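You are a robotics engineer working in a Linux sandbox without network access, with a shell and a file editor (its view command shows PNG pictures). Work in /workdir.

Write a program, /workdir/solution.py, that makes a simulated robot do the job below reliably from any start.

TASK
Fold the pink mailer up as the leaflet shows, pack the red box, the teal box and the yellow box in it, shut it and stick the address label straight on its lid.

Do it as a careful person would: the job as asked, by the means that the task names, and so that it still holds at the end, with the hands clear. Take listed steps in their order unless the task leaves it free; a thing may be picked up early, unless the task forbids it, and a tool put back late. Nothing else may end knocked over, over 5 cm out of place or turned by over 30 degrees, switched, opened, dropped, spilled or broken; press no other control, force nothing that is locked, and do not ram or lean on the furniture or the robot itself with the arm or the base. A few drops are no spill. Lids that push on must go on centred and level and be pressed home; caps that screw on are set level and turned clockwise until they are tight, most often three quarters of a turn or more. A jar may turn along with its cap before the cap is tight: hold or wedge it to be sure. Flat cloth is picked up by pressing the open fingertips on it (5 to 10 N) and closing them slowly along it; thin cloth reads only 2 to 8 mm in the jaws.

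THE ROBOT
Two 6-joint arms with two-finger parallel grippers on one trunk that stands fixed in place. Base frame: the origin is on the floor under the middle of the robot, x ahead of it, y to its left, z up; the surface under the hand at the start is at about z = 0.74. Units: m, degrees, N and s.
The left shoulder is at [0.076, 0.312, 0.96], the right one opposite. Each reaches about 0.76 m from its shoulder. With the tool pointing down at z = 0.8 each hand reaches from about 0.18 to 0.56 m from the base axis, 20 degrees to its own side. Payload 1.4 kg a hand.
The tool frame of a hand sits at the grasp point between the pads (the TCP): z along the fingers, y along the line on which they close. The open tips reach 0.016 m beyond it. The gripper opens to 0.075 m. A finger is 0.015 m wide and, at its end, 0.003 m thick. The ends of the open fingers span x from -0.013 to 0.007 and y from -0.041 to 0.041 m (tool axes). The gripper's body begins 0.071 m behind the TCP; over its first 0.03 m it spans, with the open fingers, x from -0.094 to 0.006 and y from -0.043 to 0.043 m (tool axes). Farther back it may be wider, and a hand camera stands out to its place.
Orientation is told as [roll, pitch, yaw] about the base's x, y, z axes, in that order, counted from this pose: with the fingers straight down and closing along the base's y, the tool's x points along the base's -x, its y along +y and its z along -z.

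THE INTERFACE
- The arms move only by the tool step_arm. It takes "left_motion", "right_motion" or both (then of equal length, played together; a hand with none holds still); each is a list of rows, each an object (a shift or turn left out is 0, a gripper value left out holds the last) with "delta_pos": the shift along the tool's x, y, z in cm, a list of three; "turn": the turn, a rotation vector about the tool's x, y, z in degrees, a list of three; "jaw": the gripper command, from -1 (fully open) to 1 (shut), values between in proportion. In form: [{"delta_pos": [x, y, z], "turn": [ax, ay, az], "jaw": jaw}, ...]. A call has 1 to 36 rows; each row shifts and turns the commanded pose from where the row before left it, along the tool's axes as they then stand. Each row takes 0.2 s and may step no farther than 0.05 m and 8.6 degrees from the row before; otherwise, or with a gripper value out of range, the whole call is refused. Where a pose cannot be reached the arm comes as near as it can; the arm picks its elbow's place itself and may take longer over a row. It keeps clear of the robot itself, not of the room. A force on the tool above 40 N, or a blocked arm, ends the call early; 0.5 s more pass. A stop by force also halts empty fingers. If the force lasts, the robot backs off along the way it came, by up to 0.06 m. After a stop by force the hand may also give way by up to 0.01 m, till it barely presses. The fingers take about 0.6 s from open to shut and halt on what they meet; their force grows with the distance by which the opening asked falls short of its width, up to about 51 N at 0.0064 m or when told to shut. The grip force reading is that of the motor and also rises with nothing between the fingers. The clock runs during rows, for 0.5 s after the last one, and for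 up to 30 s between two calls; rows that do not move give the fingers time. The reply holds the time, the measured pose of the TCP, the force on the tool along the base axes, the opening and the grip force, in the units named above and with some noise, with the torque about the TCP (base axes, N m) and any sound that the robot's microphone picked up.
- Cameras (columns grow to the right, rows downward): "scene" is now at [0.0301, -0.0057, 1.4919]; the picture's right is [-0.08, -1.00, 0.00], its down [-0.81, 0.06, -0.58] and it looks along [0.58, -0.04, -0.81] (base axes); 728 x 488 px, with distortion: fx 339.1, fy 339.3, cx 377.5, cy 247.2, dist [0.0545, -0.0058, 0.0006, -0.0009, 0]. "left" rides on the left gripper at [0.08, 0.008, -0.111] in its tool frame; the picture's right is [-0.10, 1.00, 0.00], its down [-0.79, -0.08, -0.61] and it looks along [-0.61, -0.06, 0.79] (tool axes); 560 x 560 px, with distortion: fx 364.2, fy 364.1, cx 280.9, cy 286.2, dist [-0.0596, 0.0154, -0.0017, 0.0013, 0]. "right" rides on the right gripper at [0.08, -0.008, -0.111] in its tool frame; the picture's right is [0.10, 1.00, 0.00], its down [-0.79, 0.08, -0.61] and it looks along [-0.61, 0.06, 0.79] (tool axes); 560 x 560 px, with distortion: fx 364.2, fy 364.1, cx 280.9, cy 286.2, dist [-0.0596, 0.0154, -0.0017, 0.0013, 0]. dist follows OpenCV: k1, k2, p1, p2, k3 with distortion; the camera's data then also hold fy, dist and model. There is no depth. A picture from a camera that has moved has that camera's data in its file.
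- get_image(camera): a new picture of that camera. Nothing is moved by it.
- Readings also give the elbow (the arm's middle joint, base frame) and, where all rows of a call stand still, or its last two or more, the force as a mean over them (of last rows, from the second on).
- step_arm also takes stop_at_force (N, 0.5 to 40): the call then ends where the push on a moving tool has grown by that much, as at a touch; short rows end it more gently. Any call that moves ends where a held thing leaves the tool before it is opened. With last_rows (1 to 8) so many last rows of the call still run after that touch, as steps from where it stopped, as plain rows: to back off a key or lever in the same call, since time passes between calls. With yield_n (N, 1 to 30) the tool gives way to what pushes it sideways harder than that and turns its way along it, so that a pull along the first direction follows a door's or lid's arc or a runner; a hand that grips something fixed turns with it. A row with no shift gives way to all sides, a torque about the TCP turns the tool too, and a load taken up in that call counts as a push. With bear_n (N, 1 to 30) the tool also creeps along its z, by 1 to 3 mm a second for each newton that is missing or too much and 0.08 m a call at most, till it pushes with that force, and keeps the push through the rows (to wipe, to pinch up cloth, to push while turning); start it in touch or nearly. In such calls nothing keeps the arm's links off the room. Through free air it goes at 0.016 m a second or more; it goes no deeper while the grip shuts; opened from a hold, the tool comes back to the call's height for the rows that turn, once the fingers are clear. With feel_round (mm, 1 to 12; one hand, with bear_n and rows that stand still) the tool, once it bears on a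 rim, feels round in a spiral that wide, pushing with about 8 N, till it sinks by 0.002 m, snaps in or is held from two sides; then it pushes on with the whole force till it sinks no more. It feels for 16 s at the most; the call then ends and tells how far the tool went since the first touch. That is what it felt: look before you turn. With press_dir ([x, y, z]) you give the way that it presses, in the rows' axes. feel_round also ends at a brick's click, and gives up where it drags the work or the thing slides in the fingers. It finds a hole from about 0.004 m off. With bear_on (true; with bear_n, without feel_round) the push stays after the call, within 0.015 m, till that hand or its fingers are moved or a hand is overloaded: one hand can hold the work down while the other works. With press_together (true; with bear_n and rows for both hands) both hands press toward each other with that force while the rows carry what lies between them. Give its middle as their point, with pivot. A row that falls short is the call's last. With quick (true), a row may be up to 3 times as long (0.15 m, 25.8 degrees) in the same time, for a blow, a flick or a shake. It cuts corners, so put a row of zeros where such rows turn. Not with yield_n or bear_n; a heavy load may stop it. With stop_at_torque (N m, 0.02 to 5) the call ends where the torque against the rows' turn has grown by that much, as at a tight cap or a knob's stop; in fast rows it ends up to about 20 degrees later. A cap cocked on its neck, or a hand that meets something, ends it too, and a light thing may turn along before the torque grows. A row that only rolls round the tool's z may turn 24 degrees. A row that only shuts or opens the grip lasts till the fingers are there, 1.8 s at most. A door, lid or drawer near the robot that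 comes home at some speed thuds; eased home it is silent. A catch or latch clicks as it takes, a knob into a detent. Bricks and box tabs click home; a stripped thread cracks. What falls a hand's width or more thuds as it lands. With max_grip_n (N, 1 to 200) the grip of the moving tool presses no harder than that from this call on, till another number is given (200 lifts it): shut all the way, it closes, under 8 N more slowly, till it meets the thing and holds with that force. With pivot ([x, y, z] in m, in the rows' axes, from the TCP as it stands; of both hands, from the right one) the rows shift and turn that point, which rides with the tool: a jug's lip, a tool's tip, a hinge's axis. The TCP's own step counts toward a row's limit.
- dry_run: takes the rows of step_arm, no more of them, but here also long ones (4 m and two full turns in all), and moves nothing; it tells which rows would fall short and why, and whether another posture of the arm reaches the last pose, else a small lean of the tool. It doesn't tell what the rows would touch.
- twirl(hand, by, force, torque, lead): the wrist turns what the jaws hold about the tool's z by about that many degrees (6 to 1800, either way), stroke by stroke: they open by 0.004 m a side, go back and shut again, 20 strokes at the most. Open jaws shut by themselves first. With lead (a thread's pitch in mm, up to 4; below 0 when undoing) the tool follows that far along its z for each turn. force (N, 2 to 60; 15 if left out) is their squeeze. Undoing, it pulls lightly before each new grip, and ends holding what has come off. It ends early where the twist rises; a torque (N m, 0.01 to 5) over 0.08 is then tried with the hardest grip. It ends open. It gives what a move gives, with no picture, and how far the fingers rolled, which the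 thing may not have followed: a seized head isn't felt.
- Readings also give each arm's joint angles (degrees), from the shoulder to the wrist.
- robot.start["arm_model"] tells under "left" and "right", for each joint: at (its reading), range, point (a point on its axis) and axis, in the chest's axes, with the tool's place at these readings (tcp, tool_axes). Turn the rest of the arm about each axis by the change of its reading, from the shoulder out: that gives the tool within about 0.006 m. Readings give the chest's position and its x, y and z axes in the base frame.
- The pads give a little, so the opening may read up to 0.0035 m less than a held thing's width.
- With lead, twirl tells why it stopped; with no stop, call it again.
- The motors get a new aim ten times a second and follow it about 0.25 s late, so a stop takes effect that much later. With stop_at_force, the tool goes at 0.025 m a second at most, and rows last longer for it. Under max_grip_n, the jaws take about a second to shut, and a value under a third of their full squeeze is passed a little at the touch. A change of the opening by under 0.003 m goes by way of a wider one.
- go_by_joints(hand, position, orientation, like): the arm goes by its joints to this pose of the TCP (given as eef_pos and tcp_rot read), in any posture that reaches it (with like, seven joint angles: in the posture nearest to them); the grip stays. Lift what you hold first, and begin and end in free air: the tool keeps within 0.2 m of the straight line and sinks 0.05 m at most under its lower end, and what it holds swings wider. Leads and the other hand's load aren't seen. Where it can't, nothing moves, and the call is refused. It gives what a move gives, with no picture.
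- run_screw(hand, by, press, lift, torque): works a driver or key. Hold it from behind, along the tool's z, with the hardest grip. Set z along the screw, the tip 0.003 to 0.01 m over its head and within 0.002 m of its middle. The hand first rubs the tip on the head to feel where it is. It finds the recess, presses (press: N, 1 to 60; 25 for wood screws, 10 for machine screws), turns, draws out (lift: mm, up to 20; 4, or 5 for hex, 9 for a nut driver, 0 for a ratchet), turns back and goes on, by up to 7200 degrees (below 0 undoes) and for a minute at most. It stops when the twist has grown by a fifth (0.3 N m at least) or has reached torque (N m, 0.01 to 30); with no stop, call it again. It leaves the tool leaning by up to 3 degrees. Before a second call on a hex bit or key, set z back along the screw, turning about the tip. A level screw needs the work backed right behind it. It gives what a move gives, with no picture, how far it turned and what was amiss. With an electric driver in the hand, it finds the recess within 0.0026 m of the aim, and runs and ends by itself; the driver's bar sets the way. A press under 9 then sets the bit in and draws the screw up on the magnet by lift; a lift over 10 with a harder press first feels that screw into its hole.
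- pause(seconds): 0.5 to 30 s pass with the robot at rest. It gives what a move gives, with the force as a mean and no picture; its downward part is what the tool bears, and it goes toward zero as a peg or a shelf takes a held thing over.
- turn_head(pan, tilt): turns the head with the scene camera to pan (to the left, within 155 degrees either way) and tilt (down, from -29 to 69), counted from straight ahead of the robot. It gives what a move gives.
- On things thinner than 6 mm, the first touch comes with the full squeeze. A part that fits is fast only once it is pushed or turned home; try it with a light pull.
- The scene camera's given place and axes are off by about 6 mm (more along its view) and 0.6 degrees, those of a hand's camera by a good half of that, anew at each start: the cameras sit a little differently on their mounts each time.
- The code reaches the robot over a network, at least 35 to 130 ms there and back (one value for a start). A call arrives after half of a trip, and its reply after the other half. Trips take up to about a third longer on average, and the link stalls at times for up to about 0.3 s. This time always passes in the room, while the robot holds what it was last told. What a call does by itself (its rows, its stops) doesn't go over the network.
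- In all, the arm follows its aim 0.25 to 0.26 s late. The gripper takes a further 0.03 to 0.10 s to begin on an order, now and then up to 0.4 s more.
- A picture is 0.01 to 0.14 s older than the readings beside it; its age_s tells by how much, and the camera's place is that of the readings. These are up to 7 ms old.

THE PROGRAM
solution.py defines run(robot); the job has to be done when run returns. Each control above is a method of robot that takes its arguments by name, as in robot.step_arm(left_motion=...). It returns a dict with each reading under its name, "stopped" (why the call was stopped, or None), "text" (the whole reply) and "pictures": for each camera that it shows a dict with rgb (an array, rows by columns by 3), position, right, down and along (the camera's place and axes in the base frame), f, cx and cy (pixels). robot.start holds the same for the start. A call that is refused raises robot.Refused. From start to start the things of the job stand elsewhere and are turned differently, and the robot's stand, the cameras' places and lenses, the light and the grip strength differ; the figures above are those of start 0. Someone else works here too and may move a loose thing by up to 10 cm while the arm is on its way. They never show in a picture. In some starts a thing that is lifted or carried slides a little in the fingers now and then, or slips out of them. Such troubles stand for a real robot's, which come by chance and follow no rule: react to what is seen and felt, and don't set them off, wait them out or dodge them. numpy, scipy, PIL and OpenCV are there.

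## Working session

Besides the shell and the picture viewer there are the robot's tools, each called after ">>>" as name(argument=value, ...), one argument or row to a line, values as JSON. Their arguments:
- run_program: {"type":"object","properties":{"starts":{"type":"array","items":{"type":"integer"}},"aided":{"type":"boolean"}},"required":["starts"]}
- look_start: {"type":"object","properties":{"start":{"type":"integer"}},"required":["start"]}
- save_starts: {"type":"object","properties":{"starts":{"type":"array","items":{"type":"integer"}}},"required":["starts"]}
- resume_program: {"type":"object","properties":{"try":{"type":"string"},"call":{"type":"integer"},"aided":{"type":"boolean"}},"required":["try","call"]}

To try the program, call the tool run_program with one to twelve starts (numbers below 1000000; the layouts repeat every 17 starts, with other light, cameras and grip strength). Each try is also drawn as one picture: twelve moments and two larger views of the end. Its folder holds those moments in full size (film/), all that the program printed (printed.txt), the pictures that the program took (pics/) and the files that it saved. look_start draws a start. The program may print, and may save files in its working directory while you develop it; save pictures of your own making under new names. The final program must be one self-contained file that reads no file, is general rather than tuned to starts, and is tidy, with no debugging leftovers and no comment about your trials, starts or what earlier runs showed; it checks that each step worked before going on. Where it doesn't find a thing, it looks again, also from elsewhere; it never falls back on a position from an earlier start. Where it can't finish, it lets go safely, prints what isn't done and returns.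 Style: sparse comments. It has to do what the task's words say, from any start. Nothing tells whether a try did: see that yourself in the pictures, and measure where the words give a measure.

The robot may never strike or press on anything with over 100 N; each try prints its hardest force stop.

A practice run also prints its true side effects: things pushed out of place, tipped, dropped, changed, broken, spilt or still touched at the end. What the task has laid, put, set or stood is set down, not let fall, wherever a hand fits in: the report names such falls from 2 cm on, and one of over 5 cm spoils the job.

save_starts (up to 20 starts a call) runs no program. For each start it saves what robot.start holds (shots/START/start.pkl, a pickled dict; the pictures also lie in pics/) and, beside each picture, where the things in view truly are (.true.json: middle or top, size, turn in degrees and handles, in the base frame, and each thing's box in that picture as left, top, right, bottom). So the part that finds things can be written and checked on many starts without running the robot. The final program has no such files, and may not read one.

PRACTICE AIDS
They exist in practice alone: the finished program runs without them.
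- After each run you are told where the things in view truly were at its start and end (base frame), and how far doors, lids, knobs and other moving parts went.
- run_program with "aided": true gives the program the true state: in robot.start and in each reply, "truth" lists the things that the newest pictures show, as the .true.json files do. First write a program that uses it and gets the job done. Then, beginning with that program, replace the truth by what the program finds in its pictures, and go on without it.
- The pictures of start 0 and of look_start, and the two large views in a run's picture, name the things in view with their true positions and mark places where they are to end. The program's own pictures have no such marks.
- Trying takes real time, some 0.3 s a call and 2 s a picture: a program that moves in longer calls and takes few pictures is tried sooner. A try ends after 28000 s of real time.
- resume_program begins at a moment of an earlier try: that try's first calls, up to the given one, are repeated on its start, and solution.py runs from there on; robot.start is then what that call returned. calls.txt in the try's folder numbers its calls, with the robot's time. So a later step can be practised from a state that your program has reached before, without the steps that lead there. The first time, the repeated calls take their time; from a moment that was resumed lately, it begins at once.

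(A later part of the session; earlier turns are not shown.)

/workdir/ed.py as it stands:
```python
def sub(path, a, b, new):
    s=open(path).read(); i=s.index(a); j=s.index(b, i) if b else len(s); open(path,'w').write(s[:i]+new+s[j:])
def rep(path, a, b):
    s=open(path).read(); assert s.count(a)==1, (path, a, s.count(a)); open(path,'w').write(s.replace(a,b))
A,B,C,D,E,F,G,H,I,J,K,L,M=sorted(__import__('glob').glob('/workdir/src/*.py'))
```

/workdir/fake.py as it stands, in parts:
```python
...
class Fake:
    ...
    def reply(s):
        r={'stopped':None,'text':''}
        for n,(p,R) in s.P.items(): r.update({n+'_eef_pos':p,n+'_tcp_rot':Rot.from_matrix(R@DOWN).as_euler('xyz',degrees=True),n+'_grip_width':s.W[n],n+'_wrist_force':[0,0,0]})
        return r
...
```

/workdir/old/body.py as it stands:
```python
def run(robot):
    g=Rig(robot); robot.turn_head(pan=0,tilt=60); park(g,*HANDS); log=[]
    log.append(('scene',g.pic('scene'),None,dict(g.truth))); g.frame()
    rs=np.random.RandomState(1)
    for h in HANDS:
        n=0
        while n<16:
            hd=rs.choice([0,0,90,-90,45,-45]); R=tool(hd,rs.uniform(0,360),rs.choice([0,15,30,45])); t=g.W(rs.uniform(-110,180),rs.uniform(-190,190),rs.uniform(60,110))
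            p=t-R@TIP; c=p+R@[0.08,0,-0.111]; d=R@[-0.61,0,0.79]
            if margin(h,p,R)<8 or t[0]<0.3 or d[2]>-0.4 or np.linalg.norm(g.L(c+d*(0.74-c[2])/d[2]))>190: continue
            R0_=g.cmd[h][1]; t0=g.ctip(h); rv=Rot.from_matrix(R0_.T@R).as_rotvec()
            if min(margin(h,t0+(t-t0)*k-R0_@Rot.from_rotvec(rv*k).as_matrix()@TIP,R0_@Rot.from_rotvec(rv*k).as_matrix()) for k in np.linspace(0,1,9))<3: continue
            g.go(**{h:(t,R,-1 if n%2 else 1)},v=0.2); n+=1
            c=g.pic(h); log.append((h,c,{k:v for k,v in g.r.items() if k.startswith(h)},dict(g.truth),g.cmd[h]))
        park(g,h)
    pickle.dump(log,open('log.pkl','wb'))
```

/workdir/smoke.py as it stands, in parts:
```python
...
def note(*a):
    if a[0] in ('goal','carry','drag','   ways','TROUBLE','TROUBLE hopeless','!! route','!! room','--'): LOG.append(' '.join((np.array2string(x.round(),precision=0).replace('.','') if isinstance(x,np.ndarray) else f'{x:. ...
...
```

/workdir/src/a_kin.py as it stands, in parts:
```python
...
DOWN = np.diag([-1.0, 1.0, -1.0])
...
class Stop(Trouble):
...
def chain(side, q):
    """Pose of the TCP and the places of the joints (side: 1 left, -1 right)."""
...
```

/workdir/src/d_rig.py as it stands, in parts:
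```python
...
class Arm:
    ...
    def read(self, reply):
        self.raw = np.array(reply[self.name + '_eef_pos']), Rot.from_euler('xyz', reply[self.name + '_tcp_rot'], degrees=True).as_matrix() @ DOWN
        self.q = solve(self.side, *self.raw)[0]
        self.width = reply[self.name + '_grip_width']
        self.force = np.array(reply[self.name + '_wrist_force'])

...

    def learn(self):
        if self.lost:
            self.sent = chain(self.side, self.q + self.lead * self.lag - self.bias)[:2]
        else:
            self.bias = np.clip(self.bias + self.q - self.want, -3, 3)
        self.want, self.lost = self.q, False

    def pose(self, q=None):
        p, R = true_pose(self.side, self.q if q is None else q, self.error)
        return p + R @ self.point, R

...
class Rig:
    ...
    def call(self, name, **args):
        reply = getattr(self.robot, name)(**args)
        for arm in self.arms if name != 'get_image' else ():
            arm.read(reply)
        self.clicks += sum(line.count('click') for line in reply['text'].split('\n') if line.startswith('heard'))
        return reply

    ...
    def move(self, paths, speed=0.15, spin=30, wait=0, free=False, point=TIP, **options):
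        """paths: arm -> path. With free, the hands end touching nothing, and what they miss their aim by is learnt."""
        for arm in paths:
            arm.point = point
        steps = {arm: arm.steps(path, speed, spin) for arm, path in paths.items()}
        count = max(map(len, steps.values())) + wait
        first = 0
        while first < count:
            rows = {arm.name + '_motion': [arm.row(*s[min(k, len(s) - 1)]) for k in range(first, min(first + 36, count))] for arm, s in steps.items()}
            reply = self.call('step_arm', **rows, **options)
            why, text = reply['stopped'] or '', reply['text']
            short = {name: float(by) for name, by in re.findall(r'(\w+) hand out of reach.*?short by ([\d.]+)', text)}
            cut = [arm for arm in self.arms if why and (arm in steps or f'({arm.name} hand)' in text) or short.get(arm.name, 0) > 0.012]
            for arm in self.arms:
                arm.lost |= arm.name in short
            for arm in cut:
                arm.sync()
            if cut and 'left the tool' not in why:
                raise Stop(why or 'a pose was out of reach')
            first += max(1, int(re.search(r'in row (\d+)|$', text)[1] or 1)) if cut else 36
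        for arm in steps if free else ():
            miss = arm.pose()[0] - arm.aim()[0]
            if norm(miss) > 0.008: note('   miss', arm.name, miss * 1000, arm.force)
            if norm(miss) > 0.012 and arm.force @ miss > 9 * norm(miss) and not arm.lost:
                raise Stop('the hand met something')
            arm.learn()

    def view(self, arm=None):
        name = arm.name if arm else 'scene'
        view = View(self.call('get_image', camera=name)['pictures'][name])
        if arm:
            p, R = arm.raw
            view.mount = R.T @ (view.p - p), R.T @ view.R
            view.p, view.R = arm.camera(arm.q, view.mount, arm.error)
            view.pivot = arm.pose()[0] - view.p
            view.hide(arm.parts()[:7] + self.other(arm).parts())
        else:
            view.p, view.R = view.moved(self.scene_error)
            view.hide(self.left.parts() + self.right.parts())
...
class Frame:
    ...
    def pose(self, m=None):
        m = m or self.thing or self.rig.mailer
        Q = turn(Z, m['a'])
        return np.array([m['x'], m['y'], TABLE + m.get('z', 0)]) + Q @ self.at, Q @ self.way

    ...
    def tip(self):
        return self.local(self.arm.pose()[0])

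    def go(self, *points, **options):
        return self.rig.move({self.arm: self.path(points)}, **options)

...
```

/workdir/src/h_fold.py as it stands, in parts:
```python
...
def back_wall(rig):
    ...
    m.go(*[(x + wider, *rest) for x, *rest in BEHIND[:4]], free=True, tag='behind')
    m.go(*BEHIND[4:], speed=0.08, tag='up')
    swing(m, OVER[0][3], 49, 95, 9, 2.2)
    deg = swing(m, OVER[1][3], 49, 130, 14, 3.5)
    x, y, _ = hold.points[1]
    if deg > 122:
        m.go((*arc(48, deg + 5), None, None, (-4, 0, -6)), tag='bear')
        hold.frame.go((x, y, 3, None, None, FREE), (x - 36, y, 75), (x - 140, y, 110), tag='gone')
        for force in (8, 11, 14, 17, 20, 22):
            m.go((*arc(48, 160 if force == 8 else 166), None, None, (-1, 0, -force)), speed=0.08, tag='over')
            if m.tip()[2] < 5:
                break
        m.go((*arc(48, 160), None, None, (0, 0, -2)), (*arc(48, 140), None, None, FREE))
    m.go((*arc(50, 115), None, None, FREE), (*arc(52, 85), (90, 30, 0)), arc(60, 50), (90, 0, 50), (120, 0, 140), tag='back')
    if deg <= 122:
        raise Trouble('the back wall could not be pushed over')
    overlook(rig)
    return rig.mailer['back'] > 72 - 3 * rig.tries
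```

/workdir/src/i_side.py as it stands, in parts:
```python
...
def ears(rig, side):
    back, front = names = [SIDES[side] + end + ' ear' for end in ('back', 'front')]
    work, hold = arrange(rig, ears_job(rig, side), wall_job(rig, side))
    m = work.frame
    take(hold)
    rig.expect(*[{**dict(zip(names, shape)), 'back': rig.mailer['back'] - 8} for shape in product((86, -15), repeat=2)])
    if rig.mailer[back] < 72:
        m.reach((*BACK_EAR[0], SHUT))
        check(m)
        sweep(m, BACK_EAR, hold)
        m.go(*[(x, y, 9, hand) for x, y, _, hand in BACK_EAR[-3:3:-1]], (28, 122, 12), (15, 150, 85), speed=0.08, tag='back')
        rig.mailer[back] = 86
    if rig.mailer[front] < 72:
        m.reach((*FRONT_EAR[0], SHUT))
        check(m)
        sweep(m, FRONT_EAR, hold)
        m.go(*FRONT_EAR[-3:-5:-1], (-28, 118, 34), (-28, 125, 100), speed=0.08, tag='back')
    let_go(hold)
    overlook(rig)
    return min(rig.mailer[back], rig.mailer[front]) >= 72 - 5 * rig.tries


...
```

```bash
cd /workdir && cat > tmp/e6.py <<'E'
from ed import *
rep(D,"        self.width = reply[self.name + '_grip_width']\n","        self.joints, self.width = list(reply[self.name + '_joint angles']), reply[self.name + '_grip_width']\n")
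sub(D,"    def learn(self):","    def pose(self","")
rep(D,"""                raise Stop('the hand met something')
            arm.learn()
""","""                raise Stop('the hand met something')
            if arm.lost:
                self.anchor(arm)
            else:
                arm.bias = np.clip(arm.bias + 0.2 * (arm.q - arm.want), -1, 1)

    def anchor(self, arm):
        \"\"\"Rows are relative, so after a stop the commanded pose is set anew, to where the arm is.\"\"\"
        arm.want, arm.sent = arm.q, chain(arm.side, arm.q + arm.lead * arm.lag - arm.bias)[:2]
        p, R = arm.sent
        with suppress(self.robot.Refused):
            self.call('go_by_joints', hand=arm.name, position=p.tolist(), orientation=Rot.from_matrix(R @ DOWN.T).as_euler('xyz', degrees=True).tolist(), like=arm.joints)
            arm.lost = False
""")
rep(D,"With free, the hands end touching nothing, and what they miss their aim by is learnt.","With free, the hands end touching nothing, and a lasting error is learnt.")
# back wall: harder, farther out
rep(H,"""        for force in (8, 11, 14, 17, 20, 22):
            m.go((*arc(48, 160 if force == 8 else 166), None, None, (-1, 0, -force)), speed=0.08, tag='over')
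            if m.tip()[2] < 5:
                break
""","""        for force in (8, 13, 17, 20, 22, 24, 26, 28, 30):
            m.go((*arc(50, 160 if force == 8 else 166), None, None, (-2, 0, -force)), speed=0.08, tag='over')
            note('      z', m.tip()[2])
            if m.tip()[2] < 11 - force / 4:
                break
""")
rep(I,"    if rig.mailer[back] < 72:","    if rig.mailer[back] < 80:")
rep(I,"    if rig.mailer[front] < 72:","    if rig.mailer[front] < 76:")
rep(I,"return min(rig.mailer[back], rig.mailer[front]) >= 72 - 5 * rig.tries","return min(rig.mailer[back], rig.mailer[front] + 4) >= 80 - 5 * rig.tries")
E
python tmp/e6.py; p(){ echo "## $1"; sed -n "$2p" runs/095_start$1/log.txt | grep -v '^   look\|^==' | cut -c1-110; }; p 20 131,140; p 22 106,114; p 27 322,331; grep -n "^def between" -A12 src/a_kin.py; grep -n "^def balls" -B8 -A16 src/a_kin.py
```

```text
## 20
swing    l c [-71 -56 45] d [-1 0 -2] w 0 F [-4 0 1] | M422,-158,-68 BW76 FW73 LBE-13
swing    l c [-57 -56 48] d [-1 0 -4] w 0 F [-3 0 -1] | M422,-158,-68 BW76 LBE-13
swing    l c [-42 -56 45] d [-1 0 -4] w 0 F [-4 0 0] | M422,-158,-68 BW76 FW110 LBE-13
swing    l c [-28 -56 37] d [-1 -1 -3] w 0 F [-5 0 2] | M422,-158,-68 BW76 FW130 LBE-13
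swing    l c [-17 -56 24] d [-3 -1 3] w 0 F [-5 0 4] | M422,-159,-68 BW76 FW143 LBE-13 LFE-9 RBE-13 RFE-9
   >> ['left hand out of reach, approached as far as the arm can: row 1 (row 1: the arm would meet the other a
back     l c [-107 -57 92] d [85 1 -61] w 0 F [2 0 2] | M422,-159,-68 BW76 FW139 LBE-13 LFE-6 RBE-13 RFE-6
!! route right 13 3 [0 13] 7.31 7.31 41.32 88 17.69
   >> ['the left forearm leant on something, up to 5 N']
   miss left [34.8 -81.3 -64.5] [1.4 -0.2 1]
## 22
swing    l c [-60 -60 44] d [0 1 2] w 0 F [-3 0 0] | M408,-167,-67 BW82 FW83 LBE-28
swing    l c [-44 -60 43] d [-1 1 2] w 0 F [-5 0 1] | M408,-167,-67 BW82 FW100 LBE-28
swing    l c [-31 -59 37] d [0 1 2] w 0 F [-3 -1 0] | M408,-167,-67 BW82 FW118 LBE-28
swing    l c [-20 -59 27] d [1 1 3] w 0 F [-5 0 2] | M408,-167,-67 BW82 FW135 LBE-28 RBE-28
swing    l c [-15 -59 20] d [3 0 7] w 0 F [-5 0 4] | M408,-169,-66 BW82 FW142 LBE-28 LFE-7 RBE-28 RFE-7
   >> ['left hand out of reach, approached as far as the arm can: row 1 (row 1: the arm would meet the other a
back     l c [-105 -60 88] d [87 2 -54] w 0 F [2 -1 0] | M408,-169,-66 BW82 FW132 LBE-28
!! route right 13 3 [0 13] 3.55 3.55 33.09 88 21.45
   miss left [30.1 -78.9 -55.3] [1.9 -0.1 0.2]
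## 27
   miss left [3.1 7 2.6] [0.3 -0.1 0]
   ways 1 0 25.46
   miss left [-12.1 -8.7 1.2] [-3 2.1 -0.9]
   peek 82 l [0.4 -0.8 0] e [0 0 -0.8 0.1 0 0] 122 0.8 | M416,-66,-22
   >> ['the left forearm leant on something, up to 5 N']
top      l c [1 86 64] d [3 -1 -11] w 0 F [-1 0 2] | M418,-64,-24/4 BW85 LLW-2 LID-4 RWT87
   >> ['the left forearm leant on something, up to 5 N']
   >> ['the left forearm leant on something, up to 8 N']
top      l c [1 86 64] d [-9 4 -48] w 0 F [0 -1 5] | M380,0,-46/28 BW84 LLW-2 LID-8 RIW93
177:def between(A, B, count=None):
178-    """The least gap between the balls of the two arms."""
179-    A, B, r = A[..., :count, :], B[..., :count, :], RADII[:count]
180-    squares = dot(A, A)[..., None] + dot(B, B)[..., None, :] - 2 * A @ np.swapaxes(B, -1, -2)
181-    return (np.sqrt(abs(squares)) - r - r[:, None]).min((-1, -2))
151-
152-# balls that fill an arm, in mm: three along the forearm, three at the wrist, then the hand from its motor to its tip
153-LIMB = np.array([(-165, 45, 45), (-91, 29, 43), (-19, 8, 47), (-61, 5, 49), (-3, 1, 36), (-2, 63, 39)]) / 1000
154-HAND = np.array([(-43, 0, -171, 34), (-43, 0, -135, 28), (90, 0, -136, 18), (30, 0, -140, 12), (-75, 0, -98, 24), (-12, 0, -100, 24), (-82, 50, -75, 15),
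155-                 (-82, -50, -75, 15), (-30, 35, -80, 18), (-30, -35, -80, 18), (-22, 0, -48, 30), (-10, 0, -26, 19), (-2, 0, -6, 8)]) / 1000
156-RADII = np.r_[LIMB[:, 2], HAND[:, 3]]
157-
158-
159:def balls(side, tips, axes):
160-    q = np.radians(solve(side, tips - axes @ TIP, axes)[0])
161-    u = unit(-side * np.degrees(q[..., :1]))
162-    fore = q[..., 1:2] + q[..., 2:3] - np.pi / 2
163-    slope = np.repeat(np.concatenate([fore - KNEE, fore + q[..., 3:4]], -1), 3, -1)[..., None]
164-    along, across = np.cos(slope) * u - np.sin(slope) * Z, np.sin(slope) * u + np.cos(slope) * Z
165-    ends = (tips - axes @ (TIP + WRIST))[..., None, :] - along[..., 3:4, :] * np.repeat([LINK, 0], 3)[:, None]
166-    return np.concatenate([ends + along * LIMB[:, :1] + across * LIMB[:, 1:2], HAND[:, :3] @ np.swapaxes(axes, -1, -2) + tips[..., None, :]], -2)
167-
168-
169-def off_trunk(C):
170-    """The least gap between an arm's balls and the platform or the arms' feet."""
171-    x, y, z = np.moveaxis(C, -1, 0)
172-    platform = np.hypot(np.maximum(x - 0.165, 0), np.maximum(z - 0.862, 0))
173-    foot = norm(np.maximum(np.stack([x - 0.105, abs(abs(y) - 0.3) - 0.053, z - 1.005], -1), 0))
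174-    return (np.minimum(platform, foot) - RADII).min(-1)
175-
```

```bash
cd /workdir && wc -l src/*.py body.py dbg.py && cat mk && cat body.py && cat dbg.py
```

```text
   181 src/a_kin.py
    82 src/b_model.py
   174 src/c_vis.py
   199 src/d_rig.py
    75 src/e_cal.py
   247 src/f_plan.py
   234 src/g_move.py
   183 src/h_fold.py
   162 src/i_side.py
   197 src/j_pack.py
   108 src/k_shut.py
   129 src/l_label.py
    59 src/m_run.py
    24 body.py
    67 dbg.py
  2121 total
#!/bin/sh
cd /workdir; cat src/*.py dbg.py body.py > solution.py
if [ -n "$1" ]; then python3 - "$1" <<'P'
import glob,pickle,sys
d=glob.glob(f'runs/{sys.argv[1]}*/state.pkl')[0]; raw=open(d,'rb').read(); open('solution.py','a').write(f'STATE={raw!r}\n')
calls=[l.split() for l in open(d.replace('state.pkl','calls.txt'))]
print(d.split('/')[1], {pickle.loads(v)[0]: max([int(c[0]) for c in calls if float(c[1])<t+0.05 and c[3]!='get_image'] or [0]) for t,v in pickle.loads(raw).items()})
P
fi; python3 lint.py; date +%T
GIVE_UP, EACH = 8, 3
def box_test(rig, name):
    _g = globals()['grips']
    globals()['grips'] = lambda rig, name, box: sorted([(pick.margin(place_of(box)[None], 1)[0], pick, w, way) for _, pick, w, way in _g(rig, name, box)], key=lambda g: -min(g[0], 10) - g[2] * 200)
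    try: pick_up(rig, name)
    finally: globals()['grips'] = _g
    if rig.left.load:
        p = rig.left.pose()[0]
        rig.move({rig.left: [(p - 0.052 * Z,), (None, None, OPEN), (), (), (p + 0.02 * Z,)]}, speed=0.06); rig.left.load = 0
        return True
def label_test(rig):
    take_label(rig); note(TRUTH.get('address label'), rig.right.width * 1000); return True
def run(robot):
    rig = Rig(robot); restore(rig)
    left = work(rig)
    print('LEFT', left[:1], angles(), goods() if 'pack the teal box' in rig.done else '')
    if left and len(rig.whites) == 3 and rig.clock < 1100:
        for name, act, args in [('test ' + n, box_test, [n]) for n in GOODS if f'pack the {n} box' in left] + [('test label', label_test, [])]:
            for rig.tries in range(3):
                note('--', name, rig.tries or '')
                try:
                    if act(rig, *args): break
                except Exception as e:
                    note('TROUBLE', e if isinstance(e, Trouble) else __import__('traceback').format_exc()[-700:]); withdraw(rig)


import pickle, sys
np.set_printoptions(precision=1, suppress=True, linewidth=250)
TRUTH = {}
SAVED, WAS = {}, {}
LAST = [None]
def fmt(x):
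    if isinstance(x, (float, np.floating)): return f'{x:.2f}'.rstrip('0').rstrip('.')
    if isinstance(x, np.ndarray): return '[' + ' '.join(f'{v:.1f}'.replace('-0.0', '0').replace('.0', '') for v in x.ravel()) + ']'
    return str(x)
def note(*a):
    with open('log.txt', 'a') as f: print(*map(fmt, a), file=f)
def short(n): return 'LID' if n == 'lid' else ''.join(w[0] for w in (n[0] + ' ' + n[1:] if n[0] in 'LR' else n).split()).upper()
def angles(): return ' '.join(f"{short(n)}{t['now']:.0f}{'' if t['fresh'] else '?'}" for n, t in sorted(TRUTH.items()) if 'now' in t and abs(t['now']) > 1.5 and t['fresh'] and (short(n) in ('LID', 'TF', 'BW') or abs(t['now'] - 90) > 2.6))
def mtruth():
    m = TRUTH.get('pink mailer')
    return '' if m is None else f"M{m['centre'][0]*1000:.0f},{m['centre'][1]*1000:.0f},{wrap(m['yaw']+90):.0f}" + (f"/{m['tilt']:.0f}" if m['tilt'] > 0.5 else '')
def goods():
    m = TRUTH.get('pink mailer')
    if not m: return ''
    Q = turn(Z, m['yaw'] + 90)
    if not m['fresh'] and TRUTH.get('lid', {}).get('now', 0) > 85: m = dict(m, centre=TRUTH['lid']['centre'])
    return ' '.join(f"{n[0]}{fmt(((np.array(t['centre']) - [*m['centre'][:2], TABLE]) @ Q * 1000).round())}{wrap(t['yaw'] - m['yaw']):.0f}/{t['tilt']:.0f}{'' if t['fresh'] else '?'}" for n in ('teal box', 'yellow box', 'red box', 'address label') for t in [TRUTH.get(n)] if t)
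_call, _move = Rig.call, Rig.move
def call(self, name, **args):
    r = _call(self, name, **args); self.calls = getattr(self, 'calls', 0) + 1; self.clock = r.get('clock', getattr(self, 'clock', 0))
    LAST[0] = r
    for t in TRUTH.values(): t['fresh'] = False
    for t in r.get('truth', []):
        if 'centre' not in t: continue
        was = WAS.setdefault(t['name'], t['centre'])
        if 'mailer' not in t['name'] and norm(np.subtract(was, t['centre'])) > (0.04 if 'cloth' in t['name'] else 0.004) and not (t['name'].split()[0] in GOODS and 'box' in t['name'] and (self.left.load or t['centre'][2] > 0.765 or norm(np.subtract(t['centre'][:2], place_of(self.mailer)[:2])) < 0.15)) and not ('address' in t['name'] and 'shut the lid' in self.done):
            note('   ** moved', t['name'], np.subtract(t['centre'], was) * 1000); WAS[t['name']] = t['centre']
    for t in r.get('truth', []): TRUTH[t['name'].replace('pink mailer ', '')] = dict(t, fresh=True)
    known = ('clock', 'left_', 'right_', 'chest', 'head pan', 'left joints allow', 'right joints allow', 'stops so far')
    x = [l[:170] for l in r.get('text', '').split('\n') if not l.startswith(known)]
    if name == 'step_arm' and x: note('   >>', x)
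    return r
def move(self, paths, speed=0.15, spin=30, tag=None, **k):
    for arm, path in paths.items():
        arm.point = k.get('point', TIP)
        m = min(arm.room(p + R @ (TIP - arm.point), R) for p, R, *_ in arm.steps(path, speed, spin))
        if m < 1: note('!! room', arm.name, round(m), tag)
    ok = _move(self, paths, speed, spin, **k)
    if tag:
        f = Frame(self, None); A = f.pose()[1]
        note(f'{tag:8s}', *[x for arm in list(paths)[:1] for x in (arm.name[0], 'c', f.local(arm.aim()[0]).round(), 'd', ((arm.pose()[0] - arm.aim()[0]) @ A * 1000).round(), 'w', round(arm.width * 1000, 1), 'F', (arm.force @ A).round())], '|', mtruth(), angles())
    return ok
_view = Rig.view
def view(self, arm=None):
    v = _view(self, arm); self.nview = getattr(self, 'nview', 0) + 1
    d = {k: x for k, x in v.__dict__.items() if k not in ('rgb', 'log', 'red', 'hidden')}
    d.update(rgb=cv2.imencode('.png', v.rgb)[1], hidden=cv2.imencode('.png', v.hidden)[1], state=dict(self.mailer), truth=dict(TRUTH), cam=arm.name if arm else 'scene', hands=[(a.pose(), a.width) for a in self.arms])
    pickle.dump(d, open(f'v{self.nview:03d}.pkl', 'wb')); return v
Rig.call, Rig.move, Rig.view = call, move, view
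def mark(rig, name):
    SAVED[rig.clock] = pickle.dumps((name, {k: v.__dict__ if k == 'table' else v for k, v in rig.__dict__.items() if k not in ('robot', 'arms', 'left', 'right')}, [a.__dict__ for a in rig.arms]))
    pickle.dump(SAVED, open('state.pkl', 'wb')); note(f'== {name}: call {rig.calls} t {rig.clock} view {rig.nview}', mtruth(), angles(), goods() if 'pack the teal box' in rig.done else '')
def restore(rig):
    if 'STATE' not in globals(): return None
    st = pickle.loads(STATE); k = min(st, key=lambda t: abs(t - rig.robot.start['clock']))
    if rig.robot.start['clock'] < 0.5: return None
    assert abs(k - rig.robot.start['clock']) < 0.7, (list(st), rig.robot.start['clock'])
    name, d, arms = pickle.loads(st[k]); rig.__dict__.update(d); rig.table = Table.__new__(Table); rig.table.__dict__.update(d['table']); SAVED.update({t: v for t, v in st.items() if t <= k})
    for a, x in zip(rig.arms, arms): a.lost = False; a.__dict__.update(x)
    note('resumed after', name); return name
```

```bash
cd /workdir && cat src/d_rig.py src/e_cal.py
```

```text
OPEN, SHUT = 0.075, 0.0


class Arm:
    """Turns true poses of a point of the hand into rows, allowing for the arm's errors and its joints' friction."""

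    def __init__(self, name, reply):
        self.name, self.side = name, 1 if name == 'left' else -1
        self.error, self.lag, self.bias, self.point = np.zeros(20), LAG.copy(), np.zeros(6), TIP
        self.read(reply)
        self.opening, self.load = self.width, 0
        self.sync()

    def read(self, reply):
        self.raw = np.array(reply[self.name + '_eef_pos']), Rot.from_euler('xyz', reply[self.name + '_tcp_rot'], degrees=True).as_matrix() @ DOWN
        self.q = solve(self.side, *self.raw)[0]
        self.joints, self.width = list(reply[self.name + '_joint angles']), reply[self.name + '_grip_width']
        self.force = np.array(reply[self.name + '_wrist_force'])

    def sync(self):
        """After a stop the commanded pose is not known, and is inferred from where the arm rests."""
        self.want, self.lead, self.push, self.lost = self.q, np.zeros(6), np.zeros(3), True
        self.sent = chain(self.side, self.q - self.bias)[:2]

    def pose(self, q=None):
        p, R = true_pose(self.side, self.q if q is None else q, self.error)
        return p + R @ self.point, R

    def aim(self):
        return self.pose(self.want)

    def room(self, tip, R):
        """Degrees (or mm of stretch) by which the arm stays within its range at these poses of its tip."""
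        q, stretch = solve(self.side, tip - R @ TIP - self.error[6:9], R)
        q = q - self.error[:6]
        return np.minimum(np.minimum(q - LOW, HIGH - q).min(-1), stretch + 5)

    def steps(self, path, speed, spin):
        """path: (place, axes, opening, push in N), None for what stays; gives the same for each row."""
        last, out = (*self.aim(), self.opening, self.push), []
        for point in path:
            p0, R0, w0, f0 = last
            p, R, w, f = last = [old if new is None else new for old, new in zip_longest(last, point)]
            by = turn_of(R0.T @ R)
            n = int(max(1, np.ceil(max(norm(p - p0) / speed, norm(by) / spin, norm((f - f0) * [4, 4, 1]) / 50) / 0.2 - 1e-3)))
            out += [(p0 + (p - p0) * k, R0 @ turn(by, k), w0 + (w - w0) * k, f0 + (f - f0) * k) for k in np.arange(1, n + 1) / n]
        return out

    def give(self, q, push):
        if not push.any():
            return 0
        lever = np.array([self.pose(q + d)[0] for d in 0.1 * np.eye(6)]) - self.pose(q)[0]
        return np.degrees(lever / np.radians(0.1) @ push / STIFF)

    def row(self, p, R, opening, push):
        q = np.clip(true_joints(self.side, p - R @ self.point, R, self.error), LOW + 1, HIGH - 1)
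        self.lead = np.clip(self.lead + (q - self.want) / 0.1, -1, 1)
        self.want, self.opening, self.push = q, opening, push
        p, R, _ = chain(self.side, np.clip(q + self.give(q, push) + self.lead * self.lag - self.bias, LOW + 0.5, HIGH - 0.5))
        p0, R0 = self.sent
        shift, by = R0.T @ (p - p0), turn_of(R0.T @ R)
        k = 1 / max(1, norm(shift) / 0.0495, norm(by) / 8.5)
        self.sent = p0 + R0 @ shift * k, R0 @ turn(by, k)
        return {'delta_pos': (shift * k * 100).tolist(), 'turn': (by * k).tolist(), 'jaw': float(np.clip(1 - 2 * opening / OPEN, -1, 1))}

    def parts(self):
        p, R = true_pose(self.side, self.q, self.error)
        j = chain(self.side, self.q)[2]
        return [P @ R.T + p for P in hand_parts(self.width)] + [rod(j[2], j[3], 0.045), rod(j[1] + 0.05 * Z, j[2], 0.042), rod(j[0], j[1], 0.055)]

    def camera(self, q, mount, error):
        p, R = true_pose(self.side, q, error)
        return p + R @ (mount[0] + error[14:17]), R @ turn(error[17:]) @ mount[1]


class Rig:
    def __init__(self, robot):
        self.robot = robot
        self.left, self.right = self.arms = Arm('left', robot.start), Arm('right', robot.start)
        self.scene_error = np.zeros(6)
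        self.mailer = {**dict.fromkeys(NAMES[1:], 0), 'x': 0.4, 'y': -0.1, 'a': 0.0}
        self.table = Table(0.19, [])
        self.clicks, self.whites = 0, {}
        self.loose, self.shapes, self.done, self.carried = set(), [], set(), None
        self.tries, self.chance = 0, np.random.RandomState(0)

    def whim(self, *shape):
        """Noise for choices, so that a step that has failed is done otherwise the next time."""
        return self.chance.uniform(0, 2 * self.tries, shape)

    def expect(self, *shapes):
        """The angles that some creases may have when the mailer is next looked over, the likeliest first."""
        self.shapes = shapes
        self.loose.update(*shapes)

    def fix(self, angles):
        self.mailer.update(angles)
        self.loose -= set(angles)

    def call(self, name, **args):
        reply = getattr(self.robot, name)(**args)
        for arm in self.arms if name != 'get_image' else ():
            arm.read(reply)
        self.clicks += sum(line.count('click') for line in reply['text'].split('\n') if line.startswith('heard'))
        return reply

    def other(self, arm):
        return self.left if arm is self.right else self.right

    def move(self, paths, speed=0.15, spin=30, wait=0, free=False, point=TIP, **options):
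        """paths: arm -> path. With free, the hands end touching nothing, and a lasting error is learnt."""
        for arm in paths:
            arm.point = point
        steps = {arm: arm.steps(path, speed, spin) for arm, path in paths.items()}
        count = max(map(len, steps.values())) + wait
        first = 0
        while first < count:
            rows = {arm.name + '_motion': [arm.row(*s[min(k, len(s) - 1)]) for k in range(first, min(first + 36, count))] for arm, s in steps.items()}
            reply = self.call('step_arm', **rows, **options)
            why, text = reply['stopped'] or '', reply['text']
            short = {name: float(by) for name, by in re.findall(r'(\w+) hand out of reach.*?short by ([\d.]+)', text)}
            cut = [arm for arm in self.arms if why and (arm in steps or f'({arm.name} hand)' in text) or short.get(arm.name, 0) > 0.012]
            for arm in self.arms:
                arm.lost |= arm.name in short
            for arm in cut:
                arm.sync()
            if cut and 'left the tool' not in why:
                raise Stop(why or 'a pose was out of reach')
            first += max(1, int(re.search(r'in row (\d+)|$', text)[1] or 1)) if cut else 36
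        for arm in steps if free else ():
            miss = arm.pose()[0] - arm.aim()[0]
            if norm(miss) > 0.008: note('   miss', arm.name, miss * 1000, arm.force)
            if norm(miss) > 0.012 and arm.force @ miss > 9 * norm(miss) and not arm.lost:
                raise Stop('the hand met something')
            if arm.lost:
                self.anchor(arm)
            else:
                arm.bias = np.clip(arm.bias + 0.2 * (arm.q - arm.want), -1, 1)

    def anchor(self, arm):
        """Rows are relative, so after a stop the commanded pose is set anew, to where the arm is."""
        arm.want, arm.sent = arm.q, chain(arm.side, arm.q + arm.lead * arm.lag - arm.bias)[:2]
        p, R = arm.sent
        with suppress(self.robot.Refused):
            self.call('go_by_joints', hand=arm.name, position=p.tolist(), orientation=Rot.from_matrix(R @ DOWN.T).as_euler('xyz', degrees=True).tolist(), like=arm.joints)
            arm.lost = False

    def view(self, arm=None):
        name = arm.name if arm else 'scene'
        view = View(self.call('get_image', camera=name)['pictures'][name])
        if arm:
            p, R = arm.raw
            view.mount = R.T @ (view.p - p), R.T @ view.R
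            view.p, view.R = arm.camera(arm.q, view.mount, arm.error)
            view.pivot = arm.pose()[0] - view.p
            view.hide(arm.parts()[:7] + self.other(arm).parts())
        else:
            view.p, view.R = view.moved(self.scene_error)
            view.hide(self.left.parts() + self.right.parts())
        view.white = self.whites.get(name)
        return view


class Frame:
    """One hand at a point of the mailer, or of another thing. Places are in mm; x is turned by `way`, y is mirrored if `flip` is -1."""

    def __init__(self, rig, arm, u=0, v=0, way=0, flip=1, thing=None):
        self.rig, self.arm, self.flip, self.thing = rig, arm, flip, thing
        self.at, self.way = np.array([u, v, 0]) / 1000, turn(Z, way)
        self.mirror = np.array([1, flip, 1])

    def pose(self, m=None):
        m = m or self.thing or self.rig.mailer
        Q = turn(Z, m['a'])
        return np.array([m['x'], m['y'], TABLE + m.get('z', 0)]) + Q @ self.at, Q @ self.way

    def path(self, points, m=None):
        """points: (x, y, z[, hand, as axes or as for tool()[, opening[, push]]]), None for what stays."""
        origin, axes = self.pose(m)
        out = []
        for x, y, z, hand, opening, push in ((*p, None, None, None)[:6] for p in points):
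            R = None if hand is None else axes @ (axes_of(hand) * np.outer(self.mirror, self.mirror))
            out.append((origin + axes @ (self.mirror * [x, y, z]) / 1000, R, opening, push and axes @ (self.mirror * push)))
        return out

    def local(self, p):
        origin, axes = self.pose()
        return (p - origin) @ axes * self.mirror * 1000

    def tip(self):
        return self.local(self.arm.pose()[0])

    def go(self, *points, **options):
        return self.rig.move({self.arm: self.path(points)}, **options)

    def reach(self, point):
        travel(self.rig, {self.arm: self.path([point])[0]})


FLAT = {'x': 0.02, 'y': 0.02, 'a': 5}


def find_blank(rig):
    view = rig.view()
    fit = Fit(view, locate(view, rig.mailer, range(0, 360, 6), 0.3), FLAT, (0.006, 0.5), (10, 6, 4, 4))
    if fit.share < 0.7 or fit.count < 100:
        raise Trouble('the flat mailer was not found')
    view.p, view.R = view.moved(fit.e)
    rig.mailer, rig.scene_error, rig.table = fit.state, rig.scene_error + fit.e, survey(view, fit.state)
    rig.whites['scene'] = table_colour(view)


def lookouts(rig, arm, view):
    """Varied poses from which the hand's camera sees much of the blank's outline."""
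    chance = np.random.RandomState(0)
    edge = rim(rig.mailer)[0][silhouette(rig.view(), rig.mailer)[0]]
    inward = bearing(edge.mean(0) - shoulder(arm.side))
    out = []
    for heading, back, aside in ((0, 10, 0), (45, 0, 25), (85, 15, 0), (70, 40, -10), (40, 25, 36), (0, 40, 10), (-70, 35, 10), (-85, 5, 0), (-45, 10, -30), (0, 0, -20)):
        R = turn(Z, inward) @ tool(heading * arm.side, -back, aside * arm.side)
        best = (40, None)
        for tip in chance.uniform([0.28, -0.2, 0.82], [0.52, 0.2, 0.86], (150, 3)) + [0, rig.mailer['y'], 0]:
            body = np.vstack(hand_parts(0)) @ R.T + tip - R @ TIP
            if body[:, 0].max() > 0.6 or body[:, 0].min() < 0.2 or arm.room(tip, R) < 10 or tip[1] * arm.side < -0.2:
                continue
            view.p, view.R = tip + R @ (view.mount[0] - TIP), R @ view.mount[1]
            near = edge[((edge - view.p) @ view.R[:, 2] > 0.05) & (norm(edge - view.p) < 0.4)]
            near = near[view.open_at(view.project(near))] if len(near) else near
            if len(near) > 40:
                score = len(near) * np.linalg.svd(near - near.mean(0))[1][1] ** 0.5 * chance.uniform(1, 1.3)
                best = max(best, (score, tip), key=lambda b: b[0])
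        if best[1] is not None:
            out.append((best[1], R))
    return out


def fit_arm(arm, seen):
    def misses(x):
        out = [x]
        for q, mount, pivot, p, R, weight in seen:
            mp, mR = arm.camera(q, mount, x * ARM_ERROR)
            r = weight @ np.r_[mp + mR @ pivot - p - R @ pivot, turn_of(mR @ R.T)]
            out.append(r / (1 + r @ r / 25) ** 0.4)
        return np.concatenate(out)
    return least_squares(misses, arm.error / ARM_ERROR, max_nfev=12).x * ARM_ERROR


def calibrate(rig, arm):
    """Finds the arm's errors by looking at the flat blank from several sides."""
    seen, slips, whites = [], [], []
    for tip, R in lookouts(rig, arm, rig.view(arm)):
        try:
            rig.move({arm: [(tip, R, SHUT)]}, speed=0.18, spin=35)
        except Stop:
            continue
        slips.append((arm.lead, arm.q - arm.want))
        view = rig.view(arm)
        reaches = (24, 16, 10, 6, 4) if len(seen) > 2 else (64, 48, 36, 24, 16, 10, 6, 4)
        fit = Fit(view, rig.mailer, {}, (0.012, 4) if len(seen) < 3 else (0.006, 1.5), reaches)
        if fit.share > 0.7 and fit.count > 50:
            noise = np.linalg.inv(fit.info + np.diag([1e3] * 3 + [0.01] * 3)) + np.diag([0.0008] * 3 + [0.15] * 3) ** 2
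            seen.append((arm.q, view.mount, view.pivot @ view.R, *view.moved(fit.e), np.linalg.inv(np.linalg.cholesky(noise))))
            arm.error = fit_arm(arm, seen)
            whites.append(table_colour(view))
    if len(seen) < 5:
        raise Trouble(f'the {arm.name} arm could not be calibrated')
    rig.whites[arm.name] = np.median(whites, 0)
    lead, miss = np.array(slips).transpose(1, 0, 2)
    spread = lead - lead.mean(0)
    arm.lag = arm.lag - (spread * miss).sum(0) / ((spread ** 2).sum(0) + 2)
    note('cal', arm.name, len(seen))
    park(rig, arm)
```

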